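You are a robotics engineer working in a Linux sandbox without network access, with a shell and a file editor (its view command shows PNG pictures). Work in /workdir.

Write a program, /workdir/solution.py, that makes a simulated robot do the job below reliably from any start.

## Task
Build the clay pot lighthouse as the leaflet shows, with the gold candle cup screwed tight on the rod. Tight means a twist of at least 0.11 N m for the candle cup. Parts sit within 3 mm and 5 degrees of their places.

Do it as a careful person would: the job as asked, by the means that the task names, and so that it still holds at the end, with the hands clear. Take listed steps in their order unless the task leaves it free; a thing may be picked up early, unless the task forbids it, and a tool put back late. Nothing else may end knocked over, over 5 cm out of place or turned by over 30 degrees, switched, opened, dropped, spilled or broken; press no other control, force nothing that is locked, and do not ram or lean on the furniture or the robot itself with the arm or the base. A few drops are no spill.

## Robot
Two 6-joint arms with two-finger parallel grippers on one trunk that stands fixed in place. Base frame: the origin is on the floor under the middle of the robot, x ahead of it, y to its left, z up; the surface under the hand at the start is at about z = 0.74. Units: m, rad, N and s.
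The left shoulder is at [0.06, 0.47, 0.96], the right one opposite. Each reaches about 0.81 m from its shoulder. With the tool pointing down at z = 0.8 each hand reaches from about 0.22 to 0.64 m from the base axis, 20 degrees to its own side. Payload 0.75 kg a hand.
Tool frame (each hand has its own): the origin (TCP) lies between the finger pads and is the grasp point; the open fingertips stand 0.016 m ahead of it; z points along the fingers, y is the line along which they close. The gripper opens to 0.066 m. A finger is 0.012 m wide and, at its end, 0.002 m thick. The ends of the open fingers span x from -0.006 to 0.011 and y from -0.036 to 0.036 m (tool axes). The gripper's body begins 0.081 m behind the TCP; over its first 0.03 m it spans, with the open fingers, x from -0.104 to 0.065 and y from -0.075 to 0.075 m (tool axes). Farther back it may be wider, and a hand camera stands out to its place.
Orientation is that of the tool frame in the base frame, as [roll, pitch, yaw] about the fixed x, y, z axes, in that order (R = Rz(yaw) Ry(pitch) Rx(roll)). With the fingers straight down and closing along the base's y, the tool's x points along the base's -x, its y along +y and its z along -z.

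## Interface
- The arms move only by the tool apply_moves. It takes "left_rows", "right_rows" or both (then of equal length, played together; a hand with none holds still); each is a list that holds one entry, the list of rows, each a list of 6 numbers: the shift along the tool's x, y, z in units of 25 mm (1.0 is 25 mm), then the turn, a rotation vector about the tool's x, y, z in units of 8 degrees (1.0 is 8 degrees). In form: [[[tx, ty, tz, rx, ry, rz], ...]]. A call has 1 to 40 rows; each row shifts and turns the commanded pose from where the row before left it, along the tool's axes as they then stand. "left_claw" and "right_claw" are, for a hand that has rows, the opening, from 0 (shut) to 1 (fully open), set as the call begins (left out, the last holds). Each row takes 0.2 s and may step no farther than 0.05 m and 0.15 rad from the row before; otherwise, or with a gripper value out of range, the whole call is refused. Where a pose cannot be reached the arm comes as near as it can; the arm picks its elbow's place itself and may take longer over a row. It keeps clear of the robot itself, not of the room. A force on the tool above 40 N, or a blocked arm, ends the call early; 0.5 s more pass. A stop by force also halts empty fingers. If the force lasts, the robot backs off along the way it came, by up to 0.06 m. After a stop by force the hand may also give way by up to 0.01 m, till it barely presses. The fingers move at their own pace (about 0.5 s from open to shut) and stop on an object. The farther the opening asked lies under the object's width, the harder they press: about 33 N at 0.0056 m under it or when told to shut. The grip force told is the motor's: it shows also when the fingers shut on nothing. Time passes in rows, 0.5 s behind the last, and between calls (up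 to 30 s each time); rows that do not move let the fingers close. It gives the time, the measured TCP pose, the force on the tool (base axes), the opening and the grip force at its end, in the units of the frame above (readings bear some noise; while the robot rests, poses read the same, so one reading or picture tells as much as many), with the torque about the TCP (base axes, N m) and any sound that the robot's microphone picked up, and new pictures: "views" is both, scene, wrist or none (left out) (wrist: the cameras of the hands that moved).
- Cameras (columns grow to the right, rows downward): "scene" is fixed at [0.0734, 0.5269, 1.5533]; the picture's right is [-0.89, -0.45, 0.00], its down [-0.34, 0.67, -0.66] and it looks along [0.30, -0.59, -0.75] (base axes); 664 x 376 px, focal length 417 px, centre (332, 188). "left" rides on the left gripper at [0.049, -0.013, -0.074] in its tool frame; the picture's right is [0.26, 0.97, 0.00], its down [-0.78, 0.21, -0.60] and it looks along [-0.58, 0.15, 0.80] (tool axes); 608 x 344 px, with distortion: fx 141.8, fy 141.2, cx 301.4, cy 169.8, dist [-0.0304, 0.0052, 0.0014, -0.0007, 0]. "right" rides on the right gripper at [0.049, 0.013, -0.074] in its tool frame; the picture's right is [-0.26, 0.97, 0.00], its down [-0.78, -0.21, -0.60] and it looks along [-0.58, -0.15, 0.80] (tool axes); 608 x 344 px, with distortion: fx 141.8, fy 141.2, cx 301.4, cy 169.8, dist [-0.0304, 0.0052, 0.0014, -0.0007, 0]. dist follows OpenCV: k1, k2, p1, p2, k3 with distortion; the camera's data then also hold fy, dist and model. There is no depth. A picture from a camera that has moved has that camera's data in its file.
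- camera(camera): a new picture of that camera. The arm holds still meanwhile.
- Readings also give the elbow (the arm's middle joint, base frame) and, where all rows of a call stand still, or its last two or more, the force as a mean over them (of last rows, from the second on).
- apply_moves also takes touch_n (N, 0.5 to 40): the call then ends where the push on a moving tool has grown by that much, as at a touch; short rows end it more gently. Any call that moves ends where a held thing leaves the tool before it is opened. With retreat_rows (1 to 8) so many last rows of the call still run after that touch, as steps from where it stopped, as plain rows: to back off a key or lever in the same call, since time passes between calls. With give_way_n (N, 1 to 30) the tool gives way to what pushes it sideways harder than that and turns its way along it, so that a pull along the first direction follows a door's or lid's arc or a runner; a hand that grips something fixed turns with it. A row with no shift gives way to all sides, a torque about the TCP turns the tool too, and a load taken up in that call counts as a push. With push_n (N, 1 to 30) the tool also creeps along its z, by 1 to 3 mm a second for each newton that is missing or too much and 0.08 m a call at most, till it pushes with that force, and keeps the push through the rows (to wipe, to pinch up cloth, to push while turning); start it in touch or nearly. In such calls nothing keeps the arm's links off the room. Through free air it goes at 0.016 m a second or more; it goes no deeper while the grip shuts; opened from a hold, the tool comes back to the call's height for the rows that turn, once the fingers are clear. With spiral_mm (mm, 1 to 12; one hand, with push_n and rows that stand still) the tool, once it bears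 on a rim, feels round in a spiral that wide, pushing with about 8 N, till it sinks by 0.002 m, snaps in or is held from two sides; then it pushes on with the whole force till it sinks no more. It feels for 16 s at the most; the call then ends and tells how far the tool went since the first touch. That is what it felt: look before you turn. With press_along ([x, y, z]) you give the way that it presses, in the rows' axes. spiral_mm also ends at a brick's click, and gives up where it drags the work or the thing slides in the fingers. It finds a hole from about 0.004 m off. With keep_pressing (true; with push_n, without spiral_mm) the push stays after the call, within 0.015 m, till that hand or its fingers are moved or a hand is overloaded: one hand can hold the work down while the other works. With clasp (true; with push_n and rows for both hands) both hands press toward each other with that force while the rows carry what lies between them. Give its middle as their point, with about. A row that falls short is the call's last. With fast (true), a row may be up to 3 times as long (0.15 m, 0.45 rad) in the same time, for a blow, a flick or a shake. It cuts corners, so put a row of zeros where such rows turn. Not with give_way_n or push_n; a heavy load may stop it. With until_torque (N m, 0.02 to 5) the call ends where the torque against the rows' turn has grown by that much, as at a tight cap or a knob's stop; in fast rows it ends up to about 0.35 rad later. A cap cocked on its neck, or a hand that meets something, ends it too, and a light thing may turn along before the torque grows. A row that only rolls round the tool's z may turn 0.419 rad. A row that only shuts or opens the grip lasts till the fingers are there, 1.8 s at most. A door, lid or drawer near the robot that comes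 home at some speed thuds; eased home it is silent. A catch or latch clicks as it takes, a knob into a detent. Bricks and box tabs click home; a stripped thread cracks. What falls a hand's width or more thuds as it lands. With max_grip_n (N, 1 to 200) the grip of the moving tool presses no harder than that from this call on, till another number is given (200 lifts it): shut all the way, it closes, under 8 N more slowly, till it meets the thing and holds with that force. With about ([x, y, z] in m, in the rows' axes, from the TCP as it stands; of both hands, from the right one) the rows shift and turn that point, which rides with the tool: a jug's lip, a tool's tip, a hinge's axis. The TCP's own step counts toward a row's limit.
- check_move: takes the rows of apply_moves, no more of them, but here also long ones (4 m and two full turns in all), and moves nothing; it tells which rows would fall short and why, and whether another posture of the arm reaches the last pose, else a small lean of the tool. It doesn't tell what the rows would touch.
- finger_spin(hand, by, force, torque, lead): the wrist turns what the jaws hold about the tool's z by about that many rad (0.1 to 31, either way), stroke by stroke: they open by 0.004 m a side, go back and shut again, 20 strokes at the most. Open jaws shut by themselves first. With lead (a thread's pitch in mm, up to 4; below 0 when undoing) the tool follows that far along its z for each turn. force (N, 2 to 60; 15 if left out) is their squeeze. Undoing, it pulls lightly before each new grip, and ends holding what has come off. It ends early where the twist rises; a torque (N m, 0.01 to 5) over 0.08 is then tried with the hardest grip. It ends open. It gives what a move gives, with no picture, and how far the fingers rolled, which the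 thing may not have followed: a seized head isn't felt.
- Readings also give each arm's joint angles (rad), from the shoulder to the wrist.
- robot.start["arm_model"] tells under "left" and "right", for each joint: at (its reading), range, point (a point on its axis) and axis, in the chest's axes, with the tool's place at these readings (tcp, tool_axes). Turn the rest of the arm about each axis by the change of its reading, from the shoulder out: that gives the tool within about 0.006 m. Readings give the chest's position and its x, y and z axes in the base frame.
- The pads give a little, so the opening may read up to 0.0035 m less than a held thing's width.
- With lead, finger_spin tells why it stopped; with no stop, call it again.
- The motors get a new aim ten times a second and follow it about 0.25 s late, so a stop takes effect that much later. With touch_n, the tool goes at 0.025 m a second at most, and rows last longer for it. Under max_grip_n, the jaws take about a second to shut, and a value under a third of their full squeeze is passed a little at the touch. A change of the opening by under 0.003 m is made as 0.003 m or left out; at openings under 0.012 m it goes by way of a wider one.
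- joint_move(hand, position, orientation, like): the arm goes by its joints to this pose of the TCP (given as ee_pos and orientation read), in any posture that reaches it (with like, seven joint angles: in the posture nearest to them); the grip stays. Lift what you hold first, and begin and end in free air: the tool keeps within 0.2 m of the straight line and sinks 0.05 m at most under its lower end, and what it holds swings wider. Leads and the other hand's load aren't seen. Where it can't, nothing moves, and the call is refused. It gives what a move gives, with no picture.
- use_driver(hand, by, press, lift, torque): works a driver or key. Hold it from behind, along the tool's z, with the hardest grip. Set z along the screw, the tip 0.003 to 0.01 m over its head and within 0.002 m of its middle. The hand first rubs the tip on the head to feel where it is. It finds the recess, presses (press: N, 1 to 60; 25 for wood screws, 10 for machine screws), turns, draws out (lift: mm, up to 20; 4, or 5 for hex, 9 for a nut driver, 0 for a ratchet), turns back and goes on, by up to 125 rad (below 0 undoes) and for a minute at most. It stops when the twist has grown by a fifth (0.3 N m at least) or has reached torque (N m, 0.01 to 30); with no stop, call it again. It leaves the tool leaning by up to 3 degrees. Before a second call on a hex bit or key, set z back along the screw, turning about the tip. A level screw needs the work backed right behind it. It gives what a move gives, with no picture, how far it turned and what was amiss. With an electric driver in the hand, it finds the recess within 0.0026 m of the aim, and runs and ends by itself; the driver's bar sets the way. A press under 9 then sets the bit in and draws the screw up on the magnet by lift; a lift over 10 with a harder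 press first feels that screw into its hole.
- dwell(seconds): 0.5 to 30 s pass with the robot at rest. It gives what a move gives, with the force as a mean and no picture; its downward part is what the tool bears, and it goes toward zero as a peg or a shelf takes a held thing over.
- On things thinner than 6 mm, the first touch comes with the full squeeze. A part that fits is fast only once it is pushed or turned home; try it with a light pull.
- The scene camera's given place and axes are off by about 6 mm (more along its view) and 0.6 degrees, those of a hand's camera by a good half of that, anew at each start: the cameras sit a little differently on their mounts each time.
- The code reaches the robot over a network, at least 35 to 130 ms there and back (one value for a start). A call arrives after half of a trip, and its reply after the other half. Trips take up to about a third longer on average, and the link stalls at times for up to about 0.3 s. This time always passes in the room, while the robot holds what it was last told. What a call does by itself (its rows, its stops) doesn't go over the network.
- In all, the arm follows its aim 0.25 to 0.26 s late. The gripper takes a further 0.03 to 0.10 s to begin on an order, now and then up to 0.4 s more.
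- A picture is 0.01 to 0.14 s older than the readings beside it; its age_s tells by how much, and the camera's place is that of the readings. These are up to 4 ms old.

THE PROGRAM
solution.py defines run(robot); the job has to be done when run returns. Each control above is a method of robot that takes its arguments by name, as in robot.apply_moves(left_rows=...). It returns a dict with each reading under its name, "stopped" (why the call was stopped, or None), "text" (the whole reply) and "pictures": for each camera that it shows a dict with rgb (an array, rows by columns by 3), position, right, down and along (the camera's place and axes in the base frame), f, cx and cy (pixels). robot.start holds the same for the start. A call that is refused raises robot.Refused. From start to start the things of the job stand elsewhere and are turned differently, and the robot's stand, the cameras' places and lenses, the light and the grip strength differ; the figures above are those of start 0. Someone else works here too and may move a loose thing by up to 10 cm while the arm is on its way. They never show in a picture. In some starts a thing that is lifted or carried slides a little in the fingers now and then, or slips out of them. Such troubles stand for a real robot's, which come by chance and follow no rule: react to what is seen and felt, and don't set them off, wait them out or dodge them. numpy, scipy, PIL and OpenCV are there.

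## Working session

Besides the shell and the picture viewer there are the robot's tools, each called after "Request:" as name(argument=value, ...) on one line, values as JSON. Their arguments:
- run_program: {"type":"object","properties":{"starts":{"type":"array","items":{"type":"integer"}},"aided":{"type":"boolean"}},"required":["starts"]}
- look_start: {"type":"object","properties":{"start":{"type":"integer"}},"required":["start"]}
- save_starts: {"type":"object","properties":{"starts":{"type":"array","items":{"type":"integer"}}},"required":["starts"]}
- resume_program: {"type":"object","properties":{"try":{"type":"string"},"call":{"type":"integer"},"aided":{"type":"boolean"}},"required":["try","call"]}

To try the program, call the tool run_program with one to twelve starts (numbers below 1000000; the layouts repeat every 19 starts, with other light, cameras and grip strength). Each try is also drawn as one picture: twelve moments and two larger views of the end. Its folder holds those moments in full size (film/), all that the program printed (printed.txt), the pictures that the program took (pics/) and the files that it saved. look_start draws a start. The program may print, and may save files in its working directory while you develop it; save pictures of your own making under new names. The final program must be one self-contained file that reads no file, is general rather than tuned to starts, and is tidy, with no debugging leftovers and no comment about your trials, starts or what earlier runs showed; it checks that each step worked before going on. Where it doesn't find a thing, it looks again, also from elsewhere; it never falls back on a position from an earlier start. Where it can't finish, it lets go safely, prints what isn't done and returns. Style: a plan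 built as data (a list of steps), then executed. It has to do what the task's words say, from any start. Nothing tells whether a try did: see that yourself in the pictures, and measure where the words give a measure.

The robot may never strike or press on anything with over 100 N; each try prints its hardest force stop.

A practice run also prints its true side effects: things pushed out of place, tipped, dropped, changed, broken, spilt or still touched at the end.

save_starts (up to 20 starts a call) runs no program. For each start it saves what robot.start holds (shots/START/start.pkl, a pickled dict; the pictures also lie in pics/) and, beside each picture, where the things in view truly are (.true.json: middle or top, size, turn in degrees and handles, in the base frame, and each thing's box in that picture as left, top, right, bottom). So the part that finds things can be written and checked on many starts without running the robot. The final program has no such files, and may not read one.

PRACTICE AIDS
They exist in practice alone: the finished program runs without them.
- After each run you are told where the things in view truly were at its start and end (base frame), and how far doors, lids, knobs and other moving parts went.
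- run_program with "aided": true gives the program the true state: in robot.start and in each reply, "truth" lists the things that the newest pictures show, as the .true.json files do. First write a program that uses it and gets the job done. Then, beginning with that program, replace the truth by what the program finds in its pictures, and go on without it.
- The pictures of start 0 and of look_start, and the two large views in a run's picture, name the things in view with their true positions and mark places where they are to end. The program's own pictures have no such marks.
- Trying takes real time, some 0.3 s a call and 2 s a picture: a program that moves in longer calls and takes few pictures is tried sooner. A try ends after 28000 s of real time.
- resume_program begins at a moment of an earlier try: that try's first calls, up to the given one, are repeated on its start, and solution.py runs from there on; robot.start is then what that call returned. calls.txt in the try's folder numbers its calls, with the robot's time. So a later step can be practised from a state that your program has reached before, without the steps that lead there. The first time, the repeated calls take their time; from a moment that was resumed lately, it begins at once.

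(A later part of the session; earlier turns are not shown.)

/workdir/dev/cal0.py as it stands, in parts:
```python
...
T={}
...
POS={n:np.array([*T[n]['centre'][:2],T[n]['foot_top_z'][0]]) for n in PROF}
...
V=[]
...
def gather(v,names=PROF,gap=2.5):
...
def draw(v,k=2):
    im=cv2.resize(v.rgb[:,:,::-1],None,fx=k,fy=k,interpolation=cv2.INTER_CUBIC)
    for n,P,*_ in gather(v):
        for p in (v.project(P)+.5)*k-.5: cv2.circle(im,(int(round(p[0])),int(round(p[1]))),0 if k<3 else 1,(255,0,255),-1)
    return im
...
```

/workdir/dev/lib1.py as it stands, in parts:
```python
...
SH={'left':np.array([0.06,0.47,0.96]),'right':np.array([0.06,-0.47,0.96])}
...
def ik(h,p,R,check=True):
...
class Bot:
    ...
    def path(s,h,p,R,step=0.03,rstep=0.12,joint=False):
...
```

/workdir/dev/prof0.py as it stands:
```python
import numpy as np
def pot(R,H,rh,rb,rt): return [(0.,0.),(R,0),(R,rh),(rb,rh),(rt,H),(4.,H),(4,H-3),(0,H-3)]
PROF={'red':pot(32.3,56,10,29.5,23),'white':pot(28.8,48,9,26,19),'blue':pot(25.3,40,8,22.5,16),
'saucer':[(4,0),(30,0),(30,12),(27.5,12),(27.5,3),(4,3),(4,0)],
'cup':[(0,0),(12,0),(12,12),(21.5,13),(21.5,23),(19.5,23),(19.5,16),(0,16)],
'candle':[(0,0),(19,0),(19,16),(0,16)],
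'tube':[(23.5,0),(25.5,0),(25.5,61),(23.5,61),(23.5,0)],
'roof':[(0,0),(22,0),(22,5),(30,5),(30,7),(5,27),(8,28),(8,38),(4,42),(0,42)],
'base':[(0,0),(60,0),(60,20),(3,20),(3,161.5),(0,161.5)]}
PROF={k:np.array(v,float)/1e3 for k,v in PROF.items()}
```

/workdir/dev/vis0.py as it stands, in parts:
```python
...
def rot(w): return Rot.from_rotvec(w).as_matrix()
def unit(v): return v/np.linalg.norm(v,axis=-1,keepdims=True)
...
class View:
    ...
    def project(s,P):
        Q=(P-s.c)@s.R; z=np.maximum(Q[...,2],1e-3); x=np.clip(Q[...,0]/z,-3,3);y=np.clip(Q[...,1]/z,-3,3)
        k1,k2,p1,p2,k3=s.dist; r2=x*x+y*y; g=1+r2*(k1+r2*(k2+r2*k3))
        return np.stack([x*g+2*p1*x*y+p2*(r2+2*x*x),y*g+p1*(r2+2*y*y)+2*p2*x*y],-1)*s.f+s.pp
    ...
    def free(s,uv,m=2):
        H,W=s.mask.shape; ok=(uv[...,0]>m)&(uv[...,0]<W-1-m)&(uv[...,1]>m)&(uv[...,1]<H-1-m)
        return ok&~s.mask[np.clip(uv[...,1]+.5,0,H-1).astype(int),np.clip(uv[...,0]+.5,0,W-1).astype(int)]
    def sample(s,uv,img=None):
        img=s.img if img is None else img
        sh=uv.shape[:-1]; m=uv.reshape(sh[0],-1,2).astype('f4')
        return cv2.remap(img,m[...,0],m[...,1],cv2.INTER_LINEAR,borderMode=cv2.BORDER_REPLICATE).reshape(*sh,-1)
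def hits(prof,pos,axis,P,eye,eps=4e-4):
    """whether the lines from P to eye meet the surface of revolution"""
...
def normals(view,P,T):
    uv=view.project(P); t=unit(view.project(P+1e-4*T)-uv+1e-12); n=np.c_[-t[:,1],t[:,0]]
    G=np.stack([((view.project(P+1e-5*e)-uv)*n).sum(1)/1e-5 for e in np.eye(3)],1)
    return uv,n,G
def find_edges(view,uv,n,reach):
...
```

View /workdir/tmp/o.png

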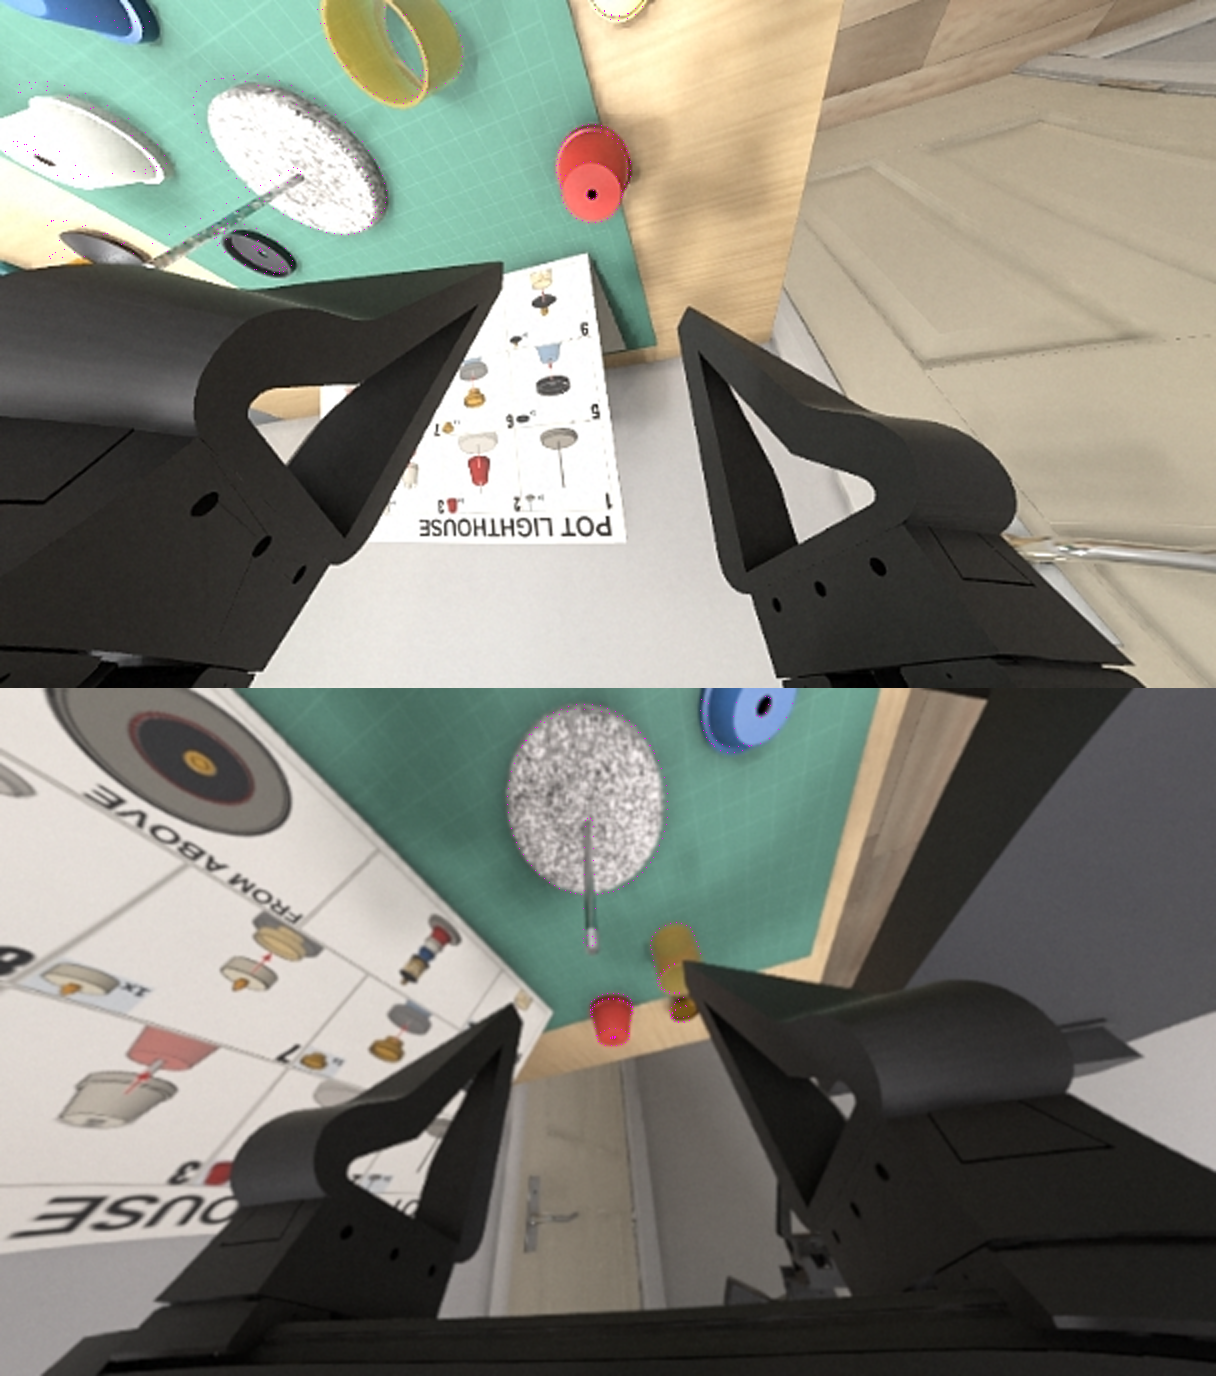

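```bash
cd /workdir; cat > dev/cal1.py <<'E'
import sys; sys.path.insert(0,'/workdir/dev')
from cal0 import *
import scipy.sparse as sp
for v,(c,R) in zip(V,pickle.load(open('/workdir/tmp/cams.pkl','rb'))): v.c,v.R=c,R
def pot(p): R,H,rh,rb,rt,ho,R2=p; return [(0.,0.),(R,0),(R2,rh),(rb,rh),(rt,H),(ho,H),(ho,H-3),(0,H-3)]
GEN={'red':(pot,[32.3,56,10,29.5,23,4,32.3]),'white':(pot,[28.8,48,9,26,19,4,28.8]),'blue':(pot,[25.3,40,8,22.5,16,4,25.3]),
'saucer':(lambda p:[(p[0],0),(p[5],0),(p[1],p[2]),(p[3],p[2]),(p[6],p[4]),(p[0],p[4]),(p[0],0)],[4,30,12,27.5,3,30,27.5]),
'cup':(lambda p:[(0,0),(12,0),(12,p[0]),(p[1],p[0]),(p[1],p[2]),(p[3],p[2]),(p[3],p[4]),(0,p[4])],[13,21.5,23,19.5,16]),
'candle':(lambda p:[(0,0),(p[0],0),(p[0],p[1]),(0,p[1])],[19,16]),
'tube':(lambda p:[(p[0],0),(p[1],0),(p[1],p[2]),(p[0],p[2]),(p[0],0)],[23.5,25.5,61]),
'roof':(lambda p:[(0,0),(22,0),(22,p[0]),(p[1],p[0]),(p[1],p[0]+1.2),(5,p[2]),(p[3],p[2]+.1),(p[3],p[4]),(p[5],p[6]),(0,p[6])],[5,30,27,8,38,4,42]),
'base':(lambda p:[(0,0),(p[0],0),(p[0],p[1]),(p[2],p[1]),(p[2],p[3]),(0,p[3])],[60,20,3,161.5])}
PAR={n:np.array(g[1],float) for n,g in GEN.items()};PAR0={n:p.copy() for n,p in PAR.items()};POS0={n:p.copy() for n,p in POS.items()}
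board=np.array([0.505,-0.043,np.radians(-1.)])
def boardpts():
    c,s=np.cos(board[2]),np.sin(board[2]);ex=np.array([c,s,0]);ey=np.array([-s,c,0]);o=np.array([*board[:2],0.749])
    t=np.linspace(-1,0.25,120)[:,None];t2=np.linspace(-1,1,150)[:,None]
    P=np.vstack([o+0.26*ey+t*0.28*ex,o-0.26*ey+t*0.28*ex,o-0.28*ex+t2*0.26*ey]);Tn=np.vstack([ex+0*t,ex+0*t,ey+0*t2])
    return P,Tn
ix={};N=0
def alloc(k,n):
    global N; ix[k]=np.arange(N,N+n);N+=n
for i in range(len(V)): alloc(i,6)
for n in GEN: alloc(('pos',n),2);alloc(('par',n),len(PAR[n]))
for h in SH: alloc(h,5)
alloc('board',3)
for it,reach in enumerate([8,8,6,6,5,4,3,3,2,2,2,2]):
    for n in GEN: PROF[n]=np.array(GEN[n][0](PAR[n]),float)/1e3
    DP={n:np.array([(np.array(GEN[n][0](PAR[n]+e))-np.array(GEN[n][0](PAR[n])))/1e3 for e in np.eye(len(PAR[n]))]) for n in GEN}
    blocks=[]
    for i,v in enumerate(V):
        g=gather(v);P,Tn=boardpts();ok=v.free(v.project(P))&(((P-v.c)@v.R[:,2])>0.05)
        for m in PROF: ok&=~hits(PROF[m],POS[m],Z,P,v.c)
        if ok.sum()>3:g.append(('board',P[ok],Tn[ok],None,None))
        for n,P,Tn,I,Rd in g:
            uv,nn,G=normals(v,P,Tn);off,st=find_edges(v,uv,nn,reach)
            xy=(uv-v.pp)/v.f;r2=(xy**2).sum(1);rad=(nn*(uv-v.pp)).sum(1)
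            J=[-G,-np.cross(P-v.c,G),(rad/v.f[0])[:,None],nn,(rad*r2)[:,None],(rad*r2*r2)[:,None]];cols=[ix[i],ix[v.h]]
            if n=='board': J+=[G[:,:2],np.cross(P-[*board[:2],0],G)[:,2:]];cols.append(ix['board'])
            else:
                a,b=I[:,0].astype(int),I[:,1].astype(int);d=DP[n][:,a]*(1-I[:,2:])+DP[n][:,b]*I[:,2:]
                J+=[G[:,:2],(d[...,0]*(G*Rd).sum(1)+d[...,1]*G[:,2]).T];cols+=[ix['pos',n],ix['par',n]]
            blocks.append((np.hstack(J),np.concatenate(cols),off,st*(0.15 if n=='board' else 1)))
    x=np.zeros(N)
    for k in range(3):
        H=np.zeros((N,N));g=np.zeros(N);res=[]
        for J,cols,off,st in blocks:
            e=off-J@x[cols];w=st/(st+15)/(1+(e/(reach/4))**2);H[np.ix_(cols,cols)]+=J.T@(J*w[:,None]);g[cols]+=J.T@(w*off);res.append(abs(e[st>15]))
        def prior(k,cur,sig): H[ix[k],ix[k]]+=1/np.asarray(sig)**2;g[ix[k]]-=cur/np.asarray(sig)**2
        for i,v in enumerate(V): prior(i,0,[0.003]*3+[0.03]*3)
        for n in GEN: prior(('pos',n),(POS[n]-POS0[n])[:2],0.00003);prior(('par',n),PAR[n]-PAR0[n],0.5 if it>3 else 0.02)
        for h in SH: prior(h,0,[1,1,1,0.01,0.003] if it>4 and len(sys.argv)>1 else 1e-7)
        prior('board',0,0.01)
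        x=np.linalg.solve(H,g)
    for i,v in enumerate(V):
        d=x[ix[i]];v.c=v.c+d[:3];v.R=rot(d[3:])@v.R;d=x[ix[v.h]];v.f=v.f+d[0];v.pp=v.pp+d[1:3];v.dist[:2]+=d[3:]
    for n in GEN: POS[n][:2]+=x[ix['pos',n]];PAR[n]+=x[ix['par',n]]
    board+=x[ix['board']]
    print(it,np.median(np.concatenate(res)),end='; ')
print()
for n in GEN: print(n,np.round(PAR[n],2),np.round((POS[n]-POS0[n])*1e3,2))
for v in(V[0],V[-1]): print(v.h,v.f,v.pp,v.dist)
print(board)
pickle.dump([(v.c,v.R) for v in V],open('/workdir/tmp/cams1.pkl','wb'))
out=[]
for v in V:
    p,R=np.array(v.r[v.h+'_ee_pos']),Rot.from_euler('xyz',v.r[v.h+'_orientation']).as_matrix();dR=v.R@v.R0.T
    out.append((v.h,ik(v.h,p,R,False),p,R,v.c+dR@(p-v.c0)-p,Rot.from_matrix(dR).as_rotvec()))
pickle.dump(out,open('/workdir/tmp/err1.pkl','wb'))
cv2.imwrite('/workdir/tmp/o.png',np.vstack([draw(V[i]) for i in(0,45)]))
E
time python3 dev/cal1.py; python3 dev/cal1.py free; python3 - <<'E'
import pickle,numpy as np
np.set_printoptions(precision=2,suppress=True,linewidth=200)
for h,q,p,R,d,w in pickle.load(open('/workdir/tmp/err1.pkl','rb'))[:44]: print(h[0],q,'d',np.round(d*1e3,1),'w',np.round(np.degrees(w),1),'wt',np.round(np.degrees(R.T@w),1))
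E
```

```text
0 0.7243157366132305; 1 0.7187506045392745; 2 0.6136211242198284; 3 0.5977273243654474; 4 0.4622249060850989; 5 0.4156648480437114; 6 0.37186844459607216; 7 0.3547564111984468; 8 0.32700966193902464; 9 0.3201985325135449; 10 0.31573803382573007; 11 0.310202467765997; 
red [32.33 55.44 10.14 30.72 22.6   3.84 32.64] [-0.01 -0.01  0.  ]
white [28.25 47.91 10.85 29.28 19.21  3.67 29.33] [0.   0.02 0.  ]
blue [24.94 40.   10.68 22.28 15.87  3.53 25.54] [ 0.04 -0.    0.  ]
saucer [ 3.84 29.46 10.86 29.41  2.83 29.46 27.54] [-0.01 -0.04  0.  ]
cup [12.96 20.93 22.82 20.99 15.25] [0.02 0.05 0.  ]
candle [18.98 16.01] [0. 0. 0.]
tube [23.27 25.37 61.21] [-0.03  0.03  0.  ]
roof [ 8.2  29.85 27.7   8.38 37.75  3.96 42.02] [ 0.01 -0.02  0.  ]
base [ 56.99  19.21   2.77 161.17] [-0.02 -0.02  0.  ]
left [141.8 141.2] [301.4 169.8] [-0.0304  0.0052  0.0014 -0.0007  0.    ]
right [141.8 141.2] [301.4 169.8] [-0.0304  0.0052  0.0014 -0.0007  0.    ]
[ 0.5048 -0.0434 -0.0114]
0 0.7243157366132305; 1 0.7187506045392745; 2 0.6136211242198284; 3 0.5977273243654474; 4 0.4622249060850989; 5 0.4140460950188436; 6 0.3691941219893793; 7 0.35111312552437757; 8 0.32227725464125445; 9 0.3107502720454972; 10 0.3031011617054872; 11 0.29914880206542616; 
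red [32.26 55.39 10.14 30.74 22.58  3.84 32.61] [-0.01 -0.01  0.  ]
white [28.28 47.82 10.79 29.27 19.2   3.68 29.31] [-0.    0.02  0.  ]
blue [25.04 39.9  10.68 22.26 15.88  3.53 25.56] [ 0.04 -0.    0.  ]
saucer [ 3.87 29.5  10.85 29.46  2.88 29.48 27.49] [-0.   -0.04  0.  ]
cup [12.95 20.94 22.78 21.01 15.13] [0.02 0.04 0.  ]
candle [18.97 16.04] [0. 0. 0.]
tube [23.18 25.29 61.1 ] [-0.02  0.02  0.  ]
roof [ 8.28 29.88 27.75  8.39 37.78  3.97 42.04] [ 0.01 -0.02  0.  ]
base [ 56.99  19.12   2.79 160.91] [-0.03 -0.02  0.  ]
left [141.4817 140.8817] [300.8649 169.6312] [-0.0333  0.0053  0.0014 -0.0007  0.    ]
right [141.8295 141.2295] [301.2701 169.1773] [-0.031   0.0053  0.0014 -0.0007  0.    ]
[ 0.5046 -0.0434 -0.0118]
l [ 0.54  0.28  1.51  0.01  1.09 -0.  ] d [ 1.1  0.5 -0.4] w [ 3.2 -2.  -0.9] wt [-3.4 -0.   1.8]
l [ 0.54  0.65  1.21  0.01  1.28 -0.  ] d [0.3 1.2 0.5] w [ 3.6 -2.2 -1. ] wt [-4.2 -0.1  1. ]
l [ 0.54  0.7   1.23  0.01  1.2  -0.  ] d [ 0.7  1.3 -0.2] w [ 3.  -2.1 -1.4] wt [-3.6 -0.2  1.4]
l [0.54 0.71 1.23 0.01 1.2  1.04] d [-1.7 -0.4  0.1] w [ 2.6 -1.6 -1.5] wt [-1.5 -2.6  1.5]
l [ 0.54  0.71  1.24  0.01  1.19 -1.05] d [ 2.8 -0.9  0.1] w [ 3.3 -2.2 -1.5] wt [-2.2  3.3  1.5]
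l [ 0.54  0.51  1.69  0.01  0.62 -0.01] d [-1.8 -2.5 -0.5] w [ 2.2 -1.7 -2.2] wt [-1.9 -0.3  2.9]
l [ 0.63  0.51  1.64 -0.29  0.72  0.8 ] d [-2.4 -4.6  2. ] w [ 2.6 -2.5 -1.9] wt [-1.8 -2.5  2.7]
l [ 0.46  0.51  1.64  0.31  0.72 -0.81] d [-1.3 -1.3 -3. ] w [ 2.9 -1.4 -1.8] wt [-1.8  1.8  2.6]
l [ 0.54  0.41  1.92  0.02  0.28 -0.02] d [-3.5 -6.7 -0.6] w [ 2.3 -1.1 -2.7] wt [-0.8  0.3  3.6]
l [ 0.56 -0.04  1.96  0.01  0.98 -0.01] d [2.4 0.5 0.5] w [ 3.1 -2.  -1.4] wt [-3.3  0.   2.2]
l [ 0.57  0.37  1.85  0.01  0.91 -0.01] d [ 2.1 -1.7  1.4] w [ 3.6 -1.1 -1.8] wt [-3.6  1.   1.8]
l [ 0.57  0.46  1.86  0.01  0.82 -0.01] d [ 0.8 -2.1  1.2] w [ 3.7 -1.2 -2. ] wt [-3.7  1.   2. ]
l [0.57 0.46 1.86 0.01 0.82 1.04] d [-2.2 -1.3  0.2] w [ 2.4 -1.4 -2.7] wt [-1.5 -2.3  2.7]
l [ 0.57  0.46  1.86  0.01  0.82 -1.05] d [ 3.5 -2.6  0.5] w [ 2.7 -1.6 -2.9] wt [-1.5  2.8  2.9]
l [ 0.56  0.33  2.19  0.04  0.28 -0.03] d [-1.  -4.6 -1.8] w [ 0.1 -0.9 -3.6] wt [ 0.6 -0.7  3.6]
l [ 0.69  0.33  2.15 -0.52  0.41  1.1 ] d [-0.8 -6.7  0.6] w [ 1.3 -1.4 -3.3] wt [-0.1 -1.3  3.6]
l [ 0.45  0.33  2.15  0.54  0.42 -1.11] d [-2.1 -3.7 -2.2] w [ 2.2 -0.8 -3.3] wt [-0.5  1.6  3.7]
l [0.82 0.18 1.66 0.   1.04 0.  ] d [2.4 0.  0.2] w [ 2.3 -2.8 -1.1] wt [-3.2 -0.2  2.1]
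l [ 0.82  0.53  1.4  -0.    1.2   0.  ] d [2.7 0.2 0.2] w [ 2.5 -2.7 -1.5] wt [-3.7 -0.   1.5]
l [0.82 0.59 1.43 0.   1.11 0.  ] d [ 2.4 -0.4  0. ] w [ 2.4 -2.6 -1.8] wt [-3.5 -0.   1.8]
l [ 0.82  0.59  1.43 -0.    1.11  1.05] d [-0.6 -1.   0.1] w [ 2.3 -2.4 -1.8] wt [-1.7 -2.8  1.8]
l [ 0.82  0.59  1.44  0.    1.11 -1.05] d [ 4.2 -2.6 -0.2] w [ 2.3 -2.6 -1.9] wt [-1.8  2.9  1.9]
l [ 0.82  0.41  1.84 -0.01  0.57  0.01] d [-1.  -3.8 -0.1] w [ 1.9 -1.9 -2.5] wt [-1.7  0.1  3.2]
l [ 0.91  0.41  1.8  -0.33  0.66  0.85] d [-0.4 -5.2  1.8] w [ 1.6 -2.2 -2.5] wt [-1.1 -1.6  3.1]
l [ 0.73  0.41  1.8   0.32  0.67 -0.84] d [-0.6 -2.5 -2.4] w [ 2.2 -1.8 -2.5] wt [-1.2  1.8  3.1]
r [0.86 0.44 1.27 0.   1.17 0.01] d [-11.    0.3   4.8] w [-0.1 -2.1  1.3] wt [ 1.3 -1.3 -1.7]
r [0.86 0.85 0.56 0.   1.73 0.  ] d [-9.4  1.6  5.3] w [ 0.  -1.8  1.1] wt [ 1.4 -1.2 -1.1]
r [ 0.86  0.86  0.55  0.    1.73 -1.04] d [-2.3 -2.3  5.9] w [-0.2 -1.9  1.2] wt [ 1.7  0.8 -1.2]
r [ 0.87  0.88  0.52 -0.    1.75  1.05] d [-8.   9.4  4.8] w [ 0.1 -1.6  1. ] wt [-0.4 -1.6 -1. ]
r [ 0.87  0.5   1.28 -0.01  1.05  0.01] d [-10.    1.3   4.4] w [-0.3 -1.8  1.3] wt [ 1.1 -1.  -1.8]
r [ 0.79  0.5   1.22  0.21  1.13 -0.66] d [-7.  -3.9  3.5] w [-0.3 -2.1  1.1] wt [ 1.6 -0.1 -1.7]
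r [ 0.94  0.5   1.23 -0.21  1.13  0.67] d [-12.2   6.2   3.9] w [-0.1 -1.7  1.5] wt [ 0.2 -1.6 -1.7]
r [ 0.87  0.34  1.58 -0.01  0.69  0.01] d [-9.9  0.8  2.4] w [-0.1 -1.8  1.5] wt [ 0.5 -1.1 -2. ]
r [ 1.02  0.19  1.68 -0.01  1.04  0.  ] d [-10.4  -0.8   4.3] w [ 0.2 -1.9  1.4] wt [ 1.1 -1.2 -1.7]
r [ 1.03  0.54  1.46 -0.    1.14  0.  ] d [-8.9 -0.6  4.5] w [ 0.2 -1.6  1.6] wt [ 1.2 -1.  -1.5]
r [ 1.03  0.6   1.49 -0.    1.05  0.  ] d [-5.3  1.9 -1. ] w [-1.2  1.3  1.6] wt [-0.5  1.7 -1.6]
r [ 1.02  0.6   1.49 -0.    1.05 -1.04] d [ 0.3 -2.9  1.1] w [0.  0.3 1.9] wt [-0.3 -0.2 -1.9]
r [ 1.02  0.6   1.49 -0.    1.05  1.05] d [1.  5.6 1.2] w [2.  7.7 2.7] wt [-1.8  7.7 -2.7]
r [ 1.03  0.44  1.88 -0.01  0.49  0.01] d [-7.9 -1.4  0.6] w [1.7 0.2 1.9] wt [-1.6 -1.4 -1.5]
r [ 0.93  0.44  1.84  0.35  0.61 -0.89] d [-5.4 -6.1  2.6] w [ 0.  -2.1  1.3] wt [ 1.5 -0.1 -1.9]
r [ 1.12  0.44  1.84 -0.37  0.61  0.9 ] d [-5.2  3.7 -1.9] w [0.9 3.8 3.5] wt [-3.7  2.9 -2.4]
r [ 0.78 -0.01  1.93 -0.    0.98  0.  ] d [-10.5  -0.6   4.4] w [-0.  -2.1  1.5] wt [ 1.1 -1.5 -1.8]
r [ 0.77  0.33  1.78 -0.    1.02  0.  ] d [-8.9 -0.1  5.1] w [ 0.1 -1.7  1.6] wt [ 1.1 -1.3 -1.6]
r [ 0.77  0.4   1.81 -0.    0.92 -0.  ] d [-8.8 -0.2  5.2] w [ 0.2 -1.7  1.7] wt [ 1.  -1.3 -1.7]
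real	0m16.067s
user	0m16.010s
sys	0m0.252s
```

```bash
cd /workdir; python3 - <<'E'
import pickle, numpy as np, cv2
L=pickle.load(open('/workdir/runs/005_start2/log.pkl','rb'))
ims=[]
for i,(tag,r,c) in enumerate(L):
    if tag=='claw' and 'left' in r['pictures']:
        im=r['pictures']['left']['rgb'][:,:,::-1]
        im=(255*(im/255.)**0.55).astype('u1').copy()
        cv2.putText(im,str(r['left_width']),(5,25),0,0.8,(0,0,255),2);ims.append(im)
cv2.imwrite('tmp/o.png',np.vstack([np.hstack(ims[j:j+3]) for j in(0,3)]))
im=L[5][1]['pictures']['left']['rgb'][:,:,::-1];im=(255*(im/255.)**0.55).astype('u1')
cv2.imwrite('tmp/o2.png',cv2.resize(im[110:344,150:450],None,fx=4,fy=4,interpolation=cv2.INTER_CUBIC))
E
```

```text
(no output)
```

View /workdir/tmp/o.png

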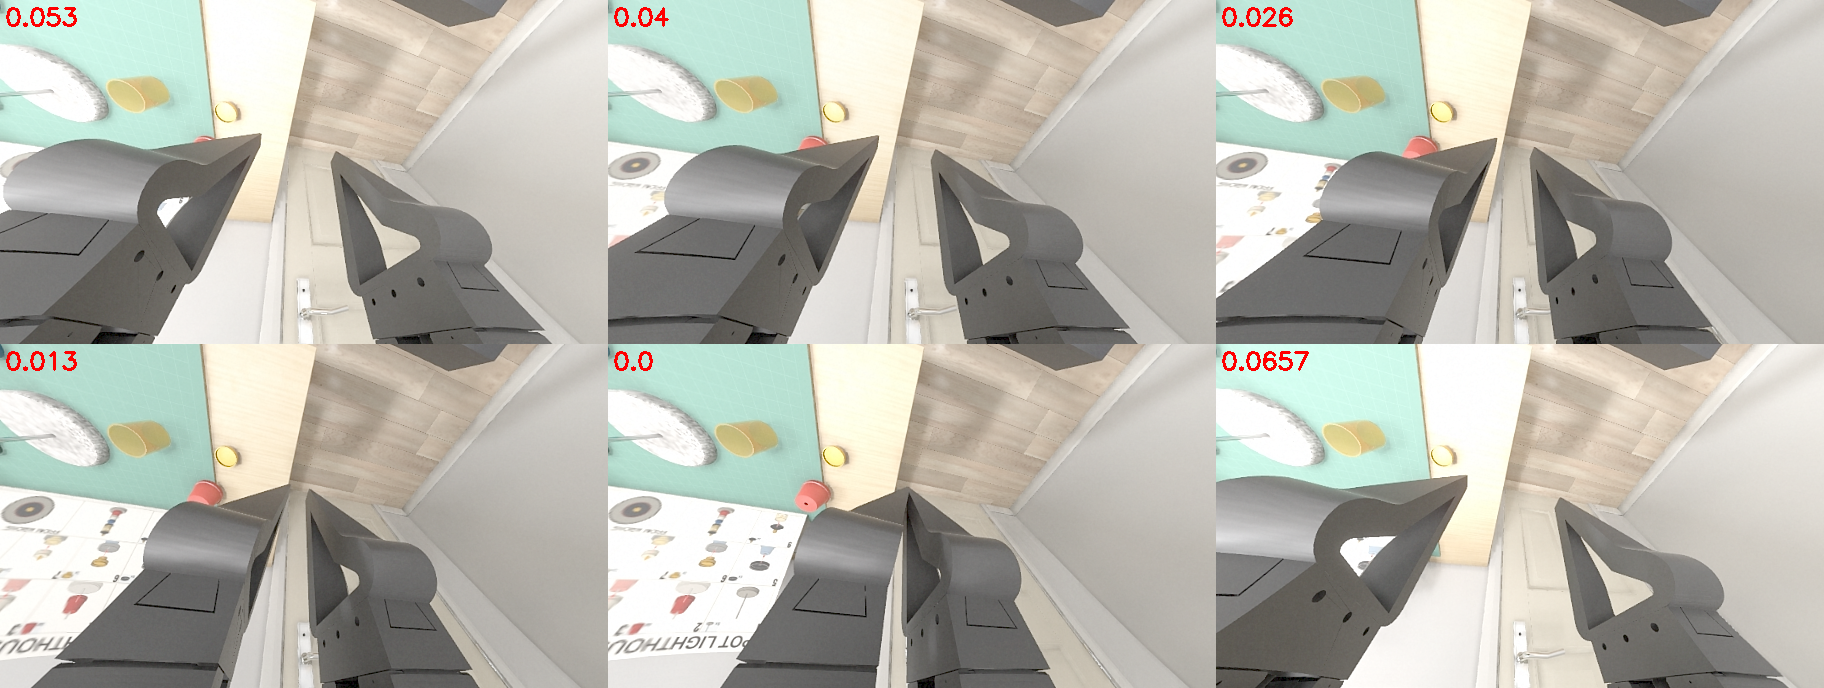

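View /workdir/tmp/o2.png

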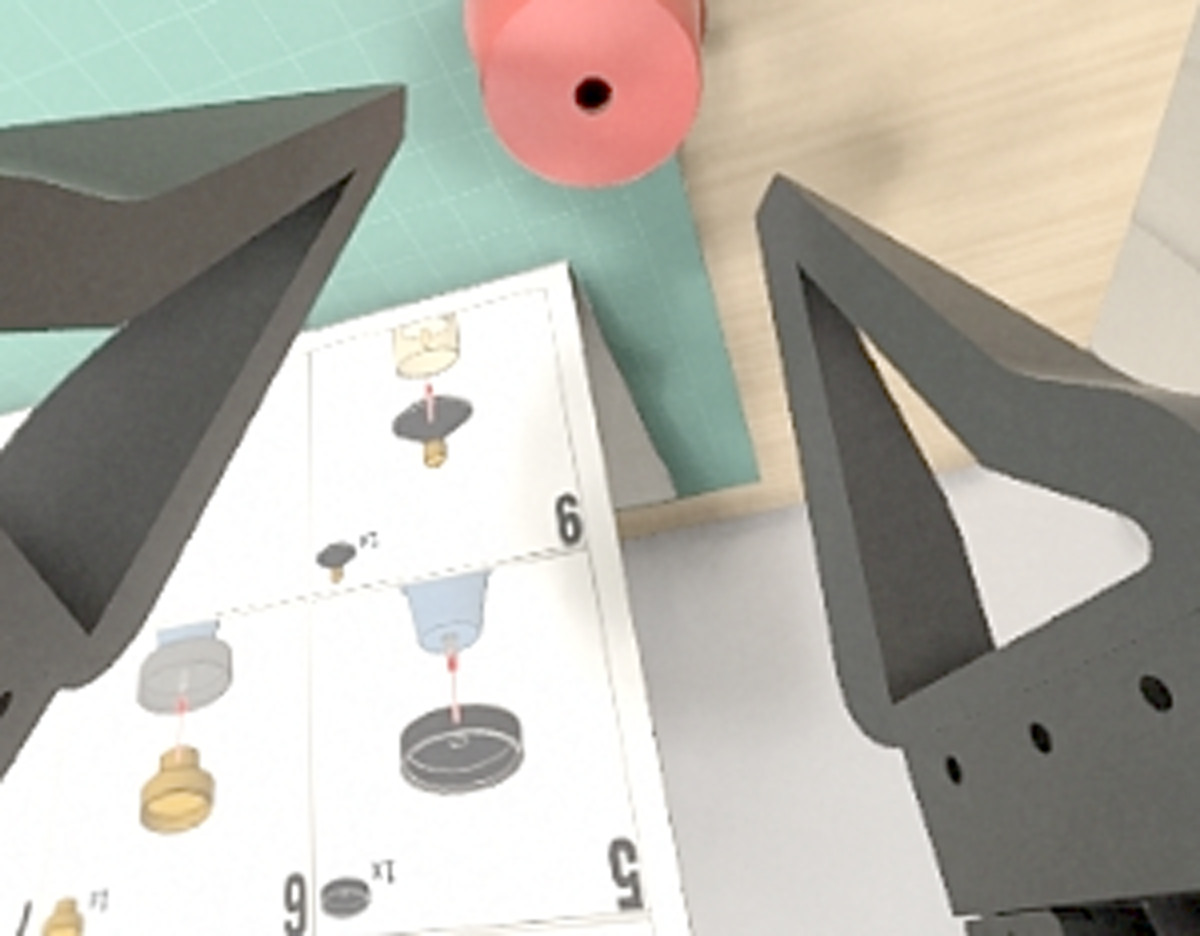

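```bash
cd /workdir; cat > dev/fing0.py <<'E'
import sys; sys.path.insert(0,'/workdir/dev')
from lib1 import *
from vis0 import *
out=[]
for st in(0,3,5):
  s=pickle.load(open(f'shots/{st}/start.pkl','rb'))
  for h,sg in(('left',1),('right',-1)):
    v=View(s['pictures'][h]);p=np.array(s[h+'_ee_pos']);R=Rot.from_euler('xyz',s[h+'_orientation']).as_matrix()
    if st==0: print(h,R.T@(v.c-p),(R.T@v.R).T)
    x,z=np.meshgrid(np.arange(-25,50,0.25),np.arange(-100,25,0.25))
    P=np.stack([x,np.full(x.shape,33.*sg),z],-1)/1e3@R.T+p
    im=v.sample(v.project(P),v.rgb)[:,:,::-1];im=(255*(im/255.)**0.55).astype('u1').copy()
    for k in range(-20,50,10): cv2.line(im,((k+25)*4,0),((k+25)*4,500),(0,0,255) if k==0 else (255,200,0),1)
    for k in range(-100,25,10): cv2.line(im,(0,(k+100)*4),(300,(k+100)*4),(0,0,255) if k==0 else (255,200,0),1)
    out.append(im)
cv2.imwrite('tmp/o.png',np.hstack(out))
E
python3 dev/fing0.py
```

```text
left [ 0.0484 -0.0129 -0.0732] [[ 0.2546  0.967  -0.0009]
 [-0.7764  0.2039 -0.5964]
 [-0.5766  0.1526  0.8027]]
right [ 0.0485  0.013  -0.073 ] [[-0.2574  0.9663 -0.0011]
 [-0.7763 -0.2075 -0.5952]
 [-0.5753 -0.1523  0.8036]]
```

View /workdir/tmp/o.png

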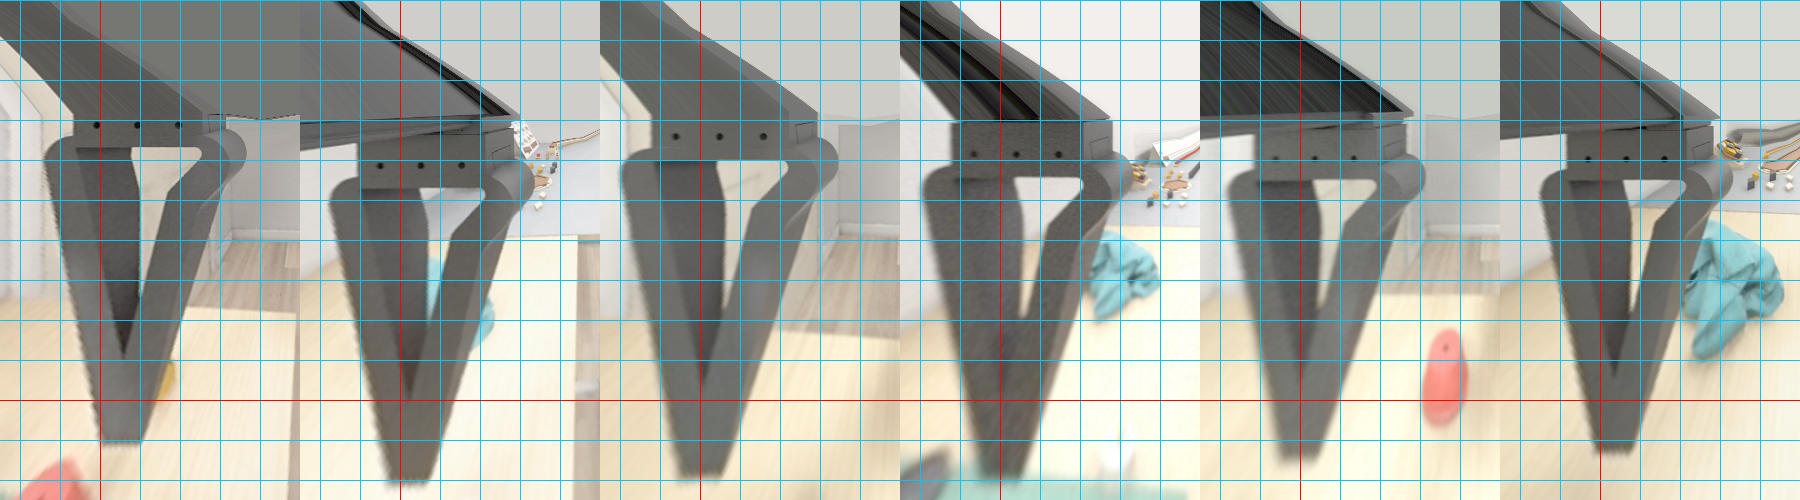

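Request:
save_starts(starts=[19,20,21,22,23,24,25,26,27,28,29,30,31,32,33,34,35,36,37])

```text
shots/19: start.pkl, pics/000_scene.true.json, pics/000_right.true.json, pics/000_left.true.json
shots/20: start.pkl, pics/000_scene.true.json, pics/000_right.true.json, pics/000_left.true.json
shots/21: start.pkl, pics/000_scene.true.json, pics/000_right.true.json, pics/000_left.true.json
shots/22: start.pkl, pics/000_scene.true.json, pics/000_right.true.json, pics/000_left.true.json
shots/23: start.pkl, pics/000_scene.true.json, pics/000_right.true.json, pics/000_left.true.json
shots/24: start.pkl, pics/000_scene.true.json, pics/000_right.true.json, pics/000_left.true.json
shots/25: start.pkl, pics/000_scene.true.json, pics/000_right.true.json, pics/000_left.true.json
shots/26: start.pkl, pics/000_scene.true.json, pics/000_right.true.json, pics/000_left.true.json
shots/27: start.pkl, pics/000_scene.true.json, pics/000_right.true.json, pics/000_left.true.json
shots/28: start.pkl, pics/000_scene.true.json, pics/000_right.true.json, pics/000_left.true.json
shots/29: start.pkl, pics/000_scene.true.json, pics/000_right.true.json, pics/000_left.true.json
shots/30: start.pkl, pics/000_scene.true.json, pics/000_right.true.json, pics/000_left.true.json
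shots/31: start.pkl, pics/000_scene.true.json, pics/000_right.true.json, pics/000_left.true.json
shots/32: start.pkl, pics/000_scene.true.json, pics/000_right.true.json, pics/000_left.true.json
shots/33: start.pkl, pics/000_scene.true.json, pics/000_right.true.json, pics/000_left.true.json
shots/34: start.pkl, pics/000_scene.true.json, pics/000_right.true.json, pics/000_left.true.json
shots/35: start.pkl, pics/000_scene.true.json, pics/000_right.true.json, pics/000_left.true.json
shots/36: start.pkl, pics/000_scene.true.json, pics/000_right.true.json, pics/000_left.true.json
shots/37: start.pkl, pics/000_scene.true.json, pics/000_right.true.json, pics/000_left.true.json
```

```bash
cd /workdir; cat > dev/fing1.py <<'E'
import sys; sys.path.insert(0,'/workdir/dev')
from lib1 import *
from vis0 import *
V=[]
def add(r,h,key):
    v=View(r['pictures'][h]);p=np.array(r[h+'_ee_pos']);R=Rot.from_euler('xyz',r[h+'_orientation']).as_matrix()
    v.c=R.T@(v.c-p);v.R=R.T@v.R;v.w=r[h+'_width'];v.key=(key,h);v.h=h;V.append(v)
for st in range(38):
    s=pickle.load(open(f'shots/{st}/start.pkl','rb'))
    for h in SH: add(s,h,st)
L=pickle.load(open('/workdir/runs/005_start2/log.pkl','rb'))
for tag,r,c in L:
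    if tag=='claw':
        for h in r['pictures']: add(r,h,2)
for h in SH:
    C=np.array([v.c for v in V if v.h==h])*1e3;W=Rot.from_matrix([v.R for v in V if v.h==h]);m=W.mean()
    print(h,C.mean(0),C.std(0),np.degrees((W*m.inv()).as_rotvec().std(0)),m.as_matrix().T, set((*v.f,*v.pp) for v in V if v.h==h))
    for v in V:
        if v.h==h: v.c0=C.mean(0)/1e3;v.R0=m.as_matrix()
LN=np.array([[(-2.5,0,15),(-13,0,-48)],[(-1.5,1,16),(7.5,1,16)],[(8.5,2,15),(21,10,-22)]],float);LN0=LN.copy()
M={v.key:np.zeros(6) for v in V};keys=list(M)
def pts(v):
    P=[];T=[];I=[]
    for sg in(1,-1):
        for i,(a,b) in enumerate(LN):
            n=(24,3,16)[i];t=(np.arange(n)+.5)/n;Q=a+t[:,None]*(b-a);Q[:,1]=sg*(Q[:,1]+v.w*500)
            d=(b-a)*[1,sg,1]
            if v.w<0.03 and i==0 and (sg*v.c0[1]>0 or v.w<0.01): continue
            P.append(Q/1e3);T.append(np.tile(unit(d),(n,1)));I.append(np.c_[np.full(n,i),t,np.full(n,sg)])
    return map(np.vstack,(P,T,I))
def setm(v): m=M[v.key];v.c=v.c0+m[:3];v.R=rot(m[3:])@v.R0
def polar(v,P,I,uv,n):
    c=np.array([3,4.,-10])/1e3+0*P;c[:,1]=I[:,2]*(c[:,1]+v.w/2);return np.sign(((uv-v.project(c))*n).sum(1))
rng=np.random.default_rng(0)
for v in V[:76]:
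    setm(v);P,T,I=pts(v);uv,n,G=normals(v,P,T);n=n*polar(v,P,I,uv,n)[:,None]
    g=np.log(cv2.GaussianBlur(v.img.max(2),(0,0),1.0)+20);best=(-1e9,)
    D=np.stack(np.meshgrid(*[np.arange(-9,9.1,1)]*3),-1).reshape(-1,3)/1e3
    u=v.project(P[None]-D[:,None]);s=np.minimum(v.sample(u+1.5*n,g)[...,0]-v.sample(u-1.5*n,g)[...,0],0.6)@np.where(I[:,0]==1,4,1.)
    M[v.key][:3]=D[s.argmax()]
N=18+6*len(keys)
for it,reach in enumerate([6,5,4,4,3,3,2,2,2]):
    B=[]
    for v in V:
        setm(v);P,T,I=pts(v);uv,n,G=normals(v,P,T);off,st=find_edges(v,uv,n,reach);st=st*v.free(uv)
        J=np.zeros((len(P),18));Gs=G*np.c_[np.ones(len(P)),I[:,2],np.ones(len(P))]/1e3
        for k in range(len(P)): i=int(I[k,0]);J[k,6*i:6*i+3]=Gs[k]*(1-I[k,1]);J[k,6*i+3:6*i+6]=Gs[k]*I[k,1]
        B.append((np.c_[J,-G,-np.cross(P-v.c,G)],np.r_[0:18,18+6*keys.index(v.key)+np.arange(6)],off,st,I))
    x=np.zeros(N)
    for k in range(4):
        H=np.zeros((N,N));g=np.zeros(N);res=[]
        for J,c,off,st,I in B:
            e=off-J@x[c];w=4*st/(st+15)/(1+(e/(reach/5))**2);H[np.ix_(c,c)]+=J.T@(J*w[:,None]);g[c]+=J.T@(w*off);res.append(e)
        sig=np.r_[np.tile([2,2,0.02,2,2,0.02],1),[0.02,2,2,0.02,2,2],[2,2,0.02,2,5,0.02],np.tile([0.003]*3+[0.004]*3,len(keys))]
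        cur=np.r_[(LN-LN0).ravel(),np.concatenate([M[k] for k in keys])]
        x=np.linalg.solve(H+np.diag(sig**-2.),g-cur/sig**2)
    LN+=x[:18].reshape(3,2,3)
    for i,k in enumerate(keys): M[k]+=x[18+6*i:24+6*i]
    print(np.median(abs(np.concatenate(res))),end=' ')
print();print(np.round(LN,2))
A=np.array([M[k] for k in keys]);print(A.mean(0)*1e3,A.std(0)*1e3,abs(A).max(0)*1e3)
print(np.round([np.median(abs(r)) for r in res],2))
print({k:np.round(M[k]*1e3,1) for k in [(2,'left'),(2,'right'),(0,'left'),(0,'right')]})
pickle.dump(M,open('tmp/mounts.pkl','wb'))
ims=[]
for v in [V[i] for i in(0,1,7,77,79,84)]:
    setm(v);P,T,I=pts(v);im=cv2.resize((255*(v.rgb[:,:,::-1]/255.)**.6).astype('u1'),None,fx=3,fy=3,interpolation=cv2.INTER_CUBIC)
    for p in (v.project(P)+.5)*3-.5: cv2.circle(im,(int(round(p[0])),int(round(p[1]))),1,(255,0,255),-1)
    ims.append(im[330:780,600:1200])
cv2.imwrite('tmp/o.png',np.vstack([np.hstack(ims[:3]),np.hstack(ims[3:])]))
E
python3 dev/fing1.py
```

```text
left [ 48.5517 -12.8869 -73.3365] [0.2538 0.21   0.1867] [0.059  0.0555 0.0671] [[ 0.2559  0.9667 -0.    ]
 [-0.7758  0.2054 -0.5966]
 [-0.5767  0.1527  0.8026]] {(np.float64(141.8), np.float64(141.2), np.float64(301.4), np.float64(169.8))}
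right [ 48.4734  12.8133 -72.7739] [0.285  0.2215 0.2184] [0.0437 0.0532 0.0619] [[-0.256   0.9667 -0.    ]
 [-0.7758 -0.2055 -0.5966]
 [-0.5767 -0.1527  0.8026]] {(np.float64(141.8), np.float64(141.2), np.float64(301.4), np.float64(169.8))}
0.09329618680314022 0.08335671105533418 0.07572886159656157 0.07536661828615467 0.07290249466597339 0.0729346558249188 0.07239026991893975 0.07252338992148909 0.07308940785690782 
[[[ -1.61   0.14  15.  ]
  [-23.91   6.19 -48.  ]]

 [[ -1.5   -0.05  16.17]
  [  7.5    0.07  16.6 ]]

 [[  8.76   2.88  15.  ]
  [ 16.52  18.05 -22.  ]]]
[ 0.4218  0.4038 -0.1458 -1.5366  0.0029 -0.3703] [3.2526 1.77   3.3771 2.3108 1.8367 2.598 ] [ 8.7662  5.0362 11.1873  7.7456  5.4951  6.3909]
[0.09 0.06 0.08 0.09 0.08 0.07 0.06 0.09 0.07 0.08 0.07 0.07 0.06 0.08 0.07 0.07 0.05 0.08 0.07 0.07 0.07 0.05 0.08 0.06 0.08 0.06 0.07 0.07 0.07 0.07 0.06 0.1  0.09 0.07 0.07 0.05 0.07 0.09 0.07
 0.07 0.09 0.07 0.05 0.06 0.07 0.06 0.08 0.07 0.06 0.07 0.08 0.12 0.05 0.08 0.08 0.07 0.06 0.06 0.06 0.07 0.09 0.07 0.07 0.09 0.06 0.07 0.07 0.1  0.07 0.07 0.08 0.08 0.07 0.08 0.13 0.08 0.05 0.06
 0.07 0.08 0.93 0.07 0.05 0.09 0.09 0.14 0.97 0.08]
{(2, 'left'): array([ 1.9,  2.6, -0.8, -4.9,  4.1,  1.5]), (2, 'right'): array([ 6.3,  3.5, -5.5, -1. ,  4. ,  4.7]), (0, 'left'): array([-2. , -0.2,  6.1, -7.7,  0.5,  0.8]), (0, 'right'): array([ 2.9,  0.4, -5.8, -2.5, -2.8,  0.6])}
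```

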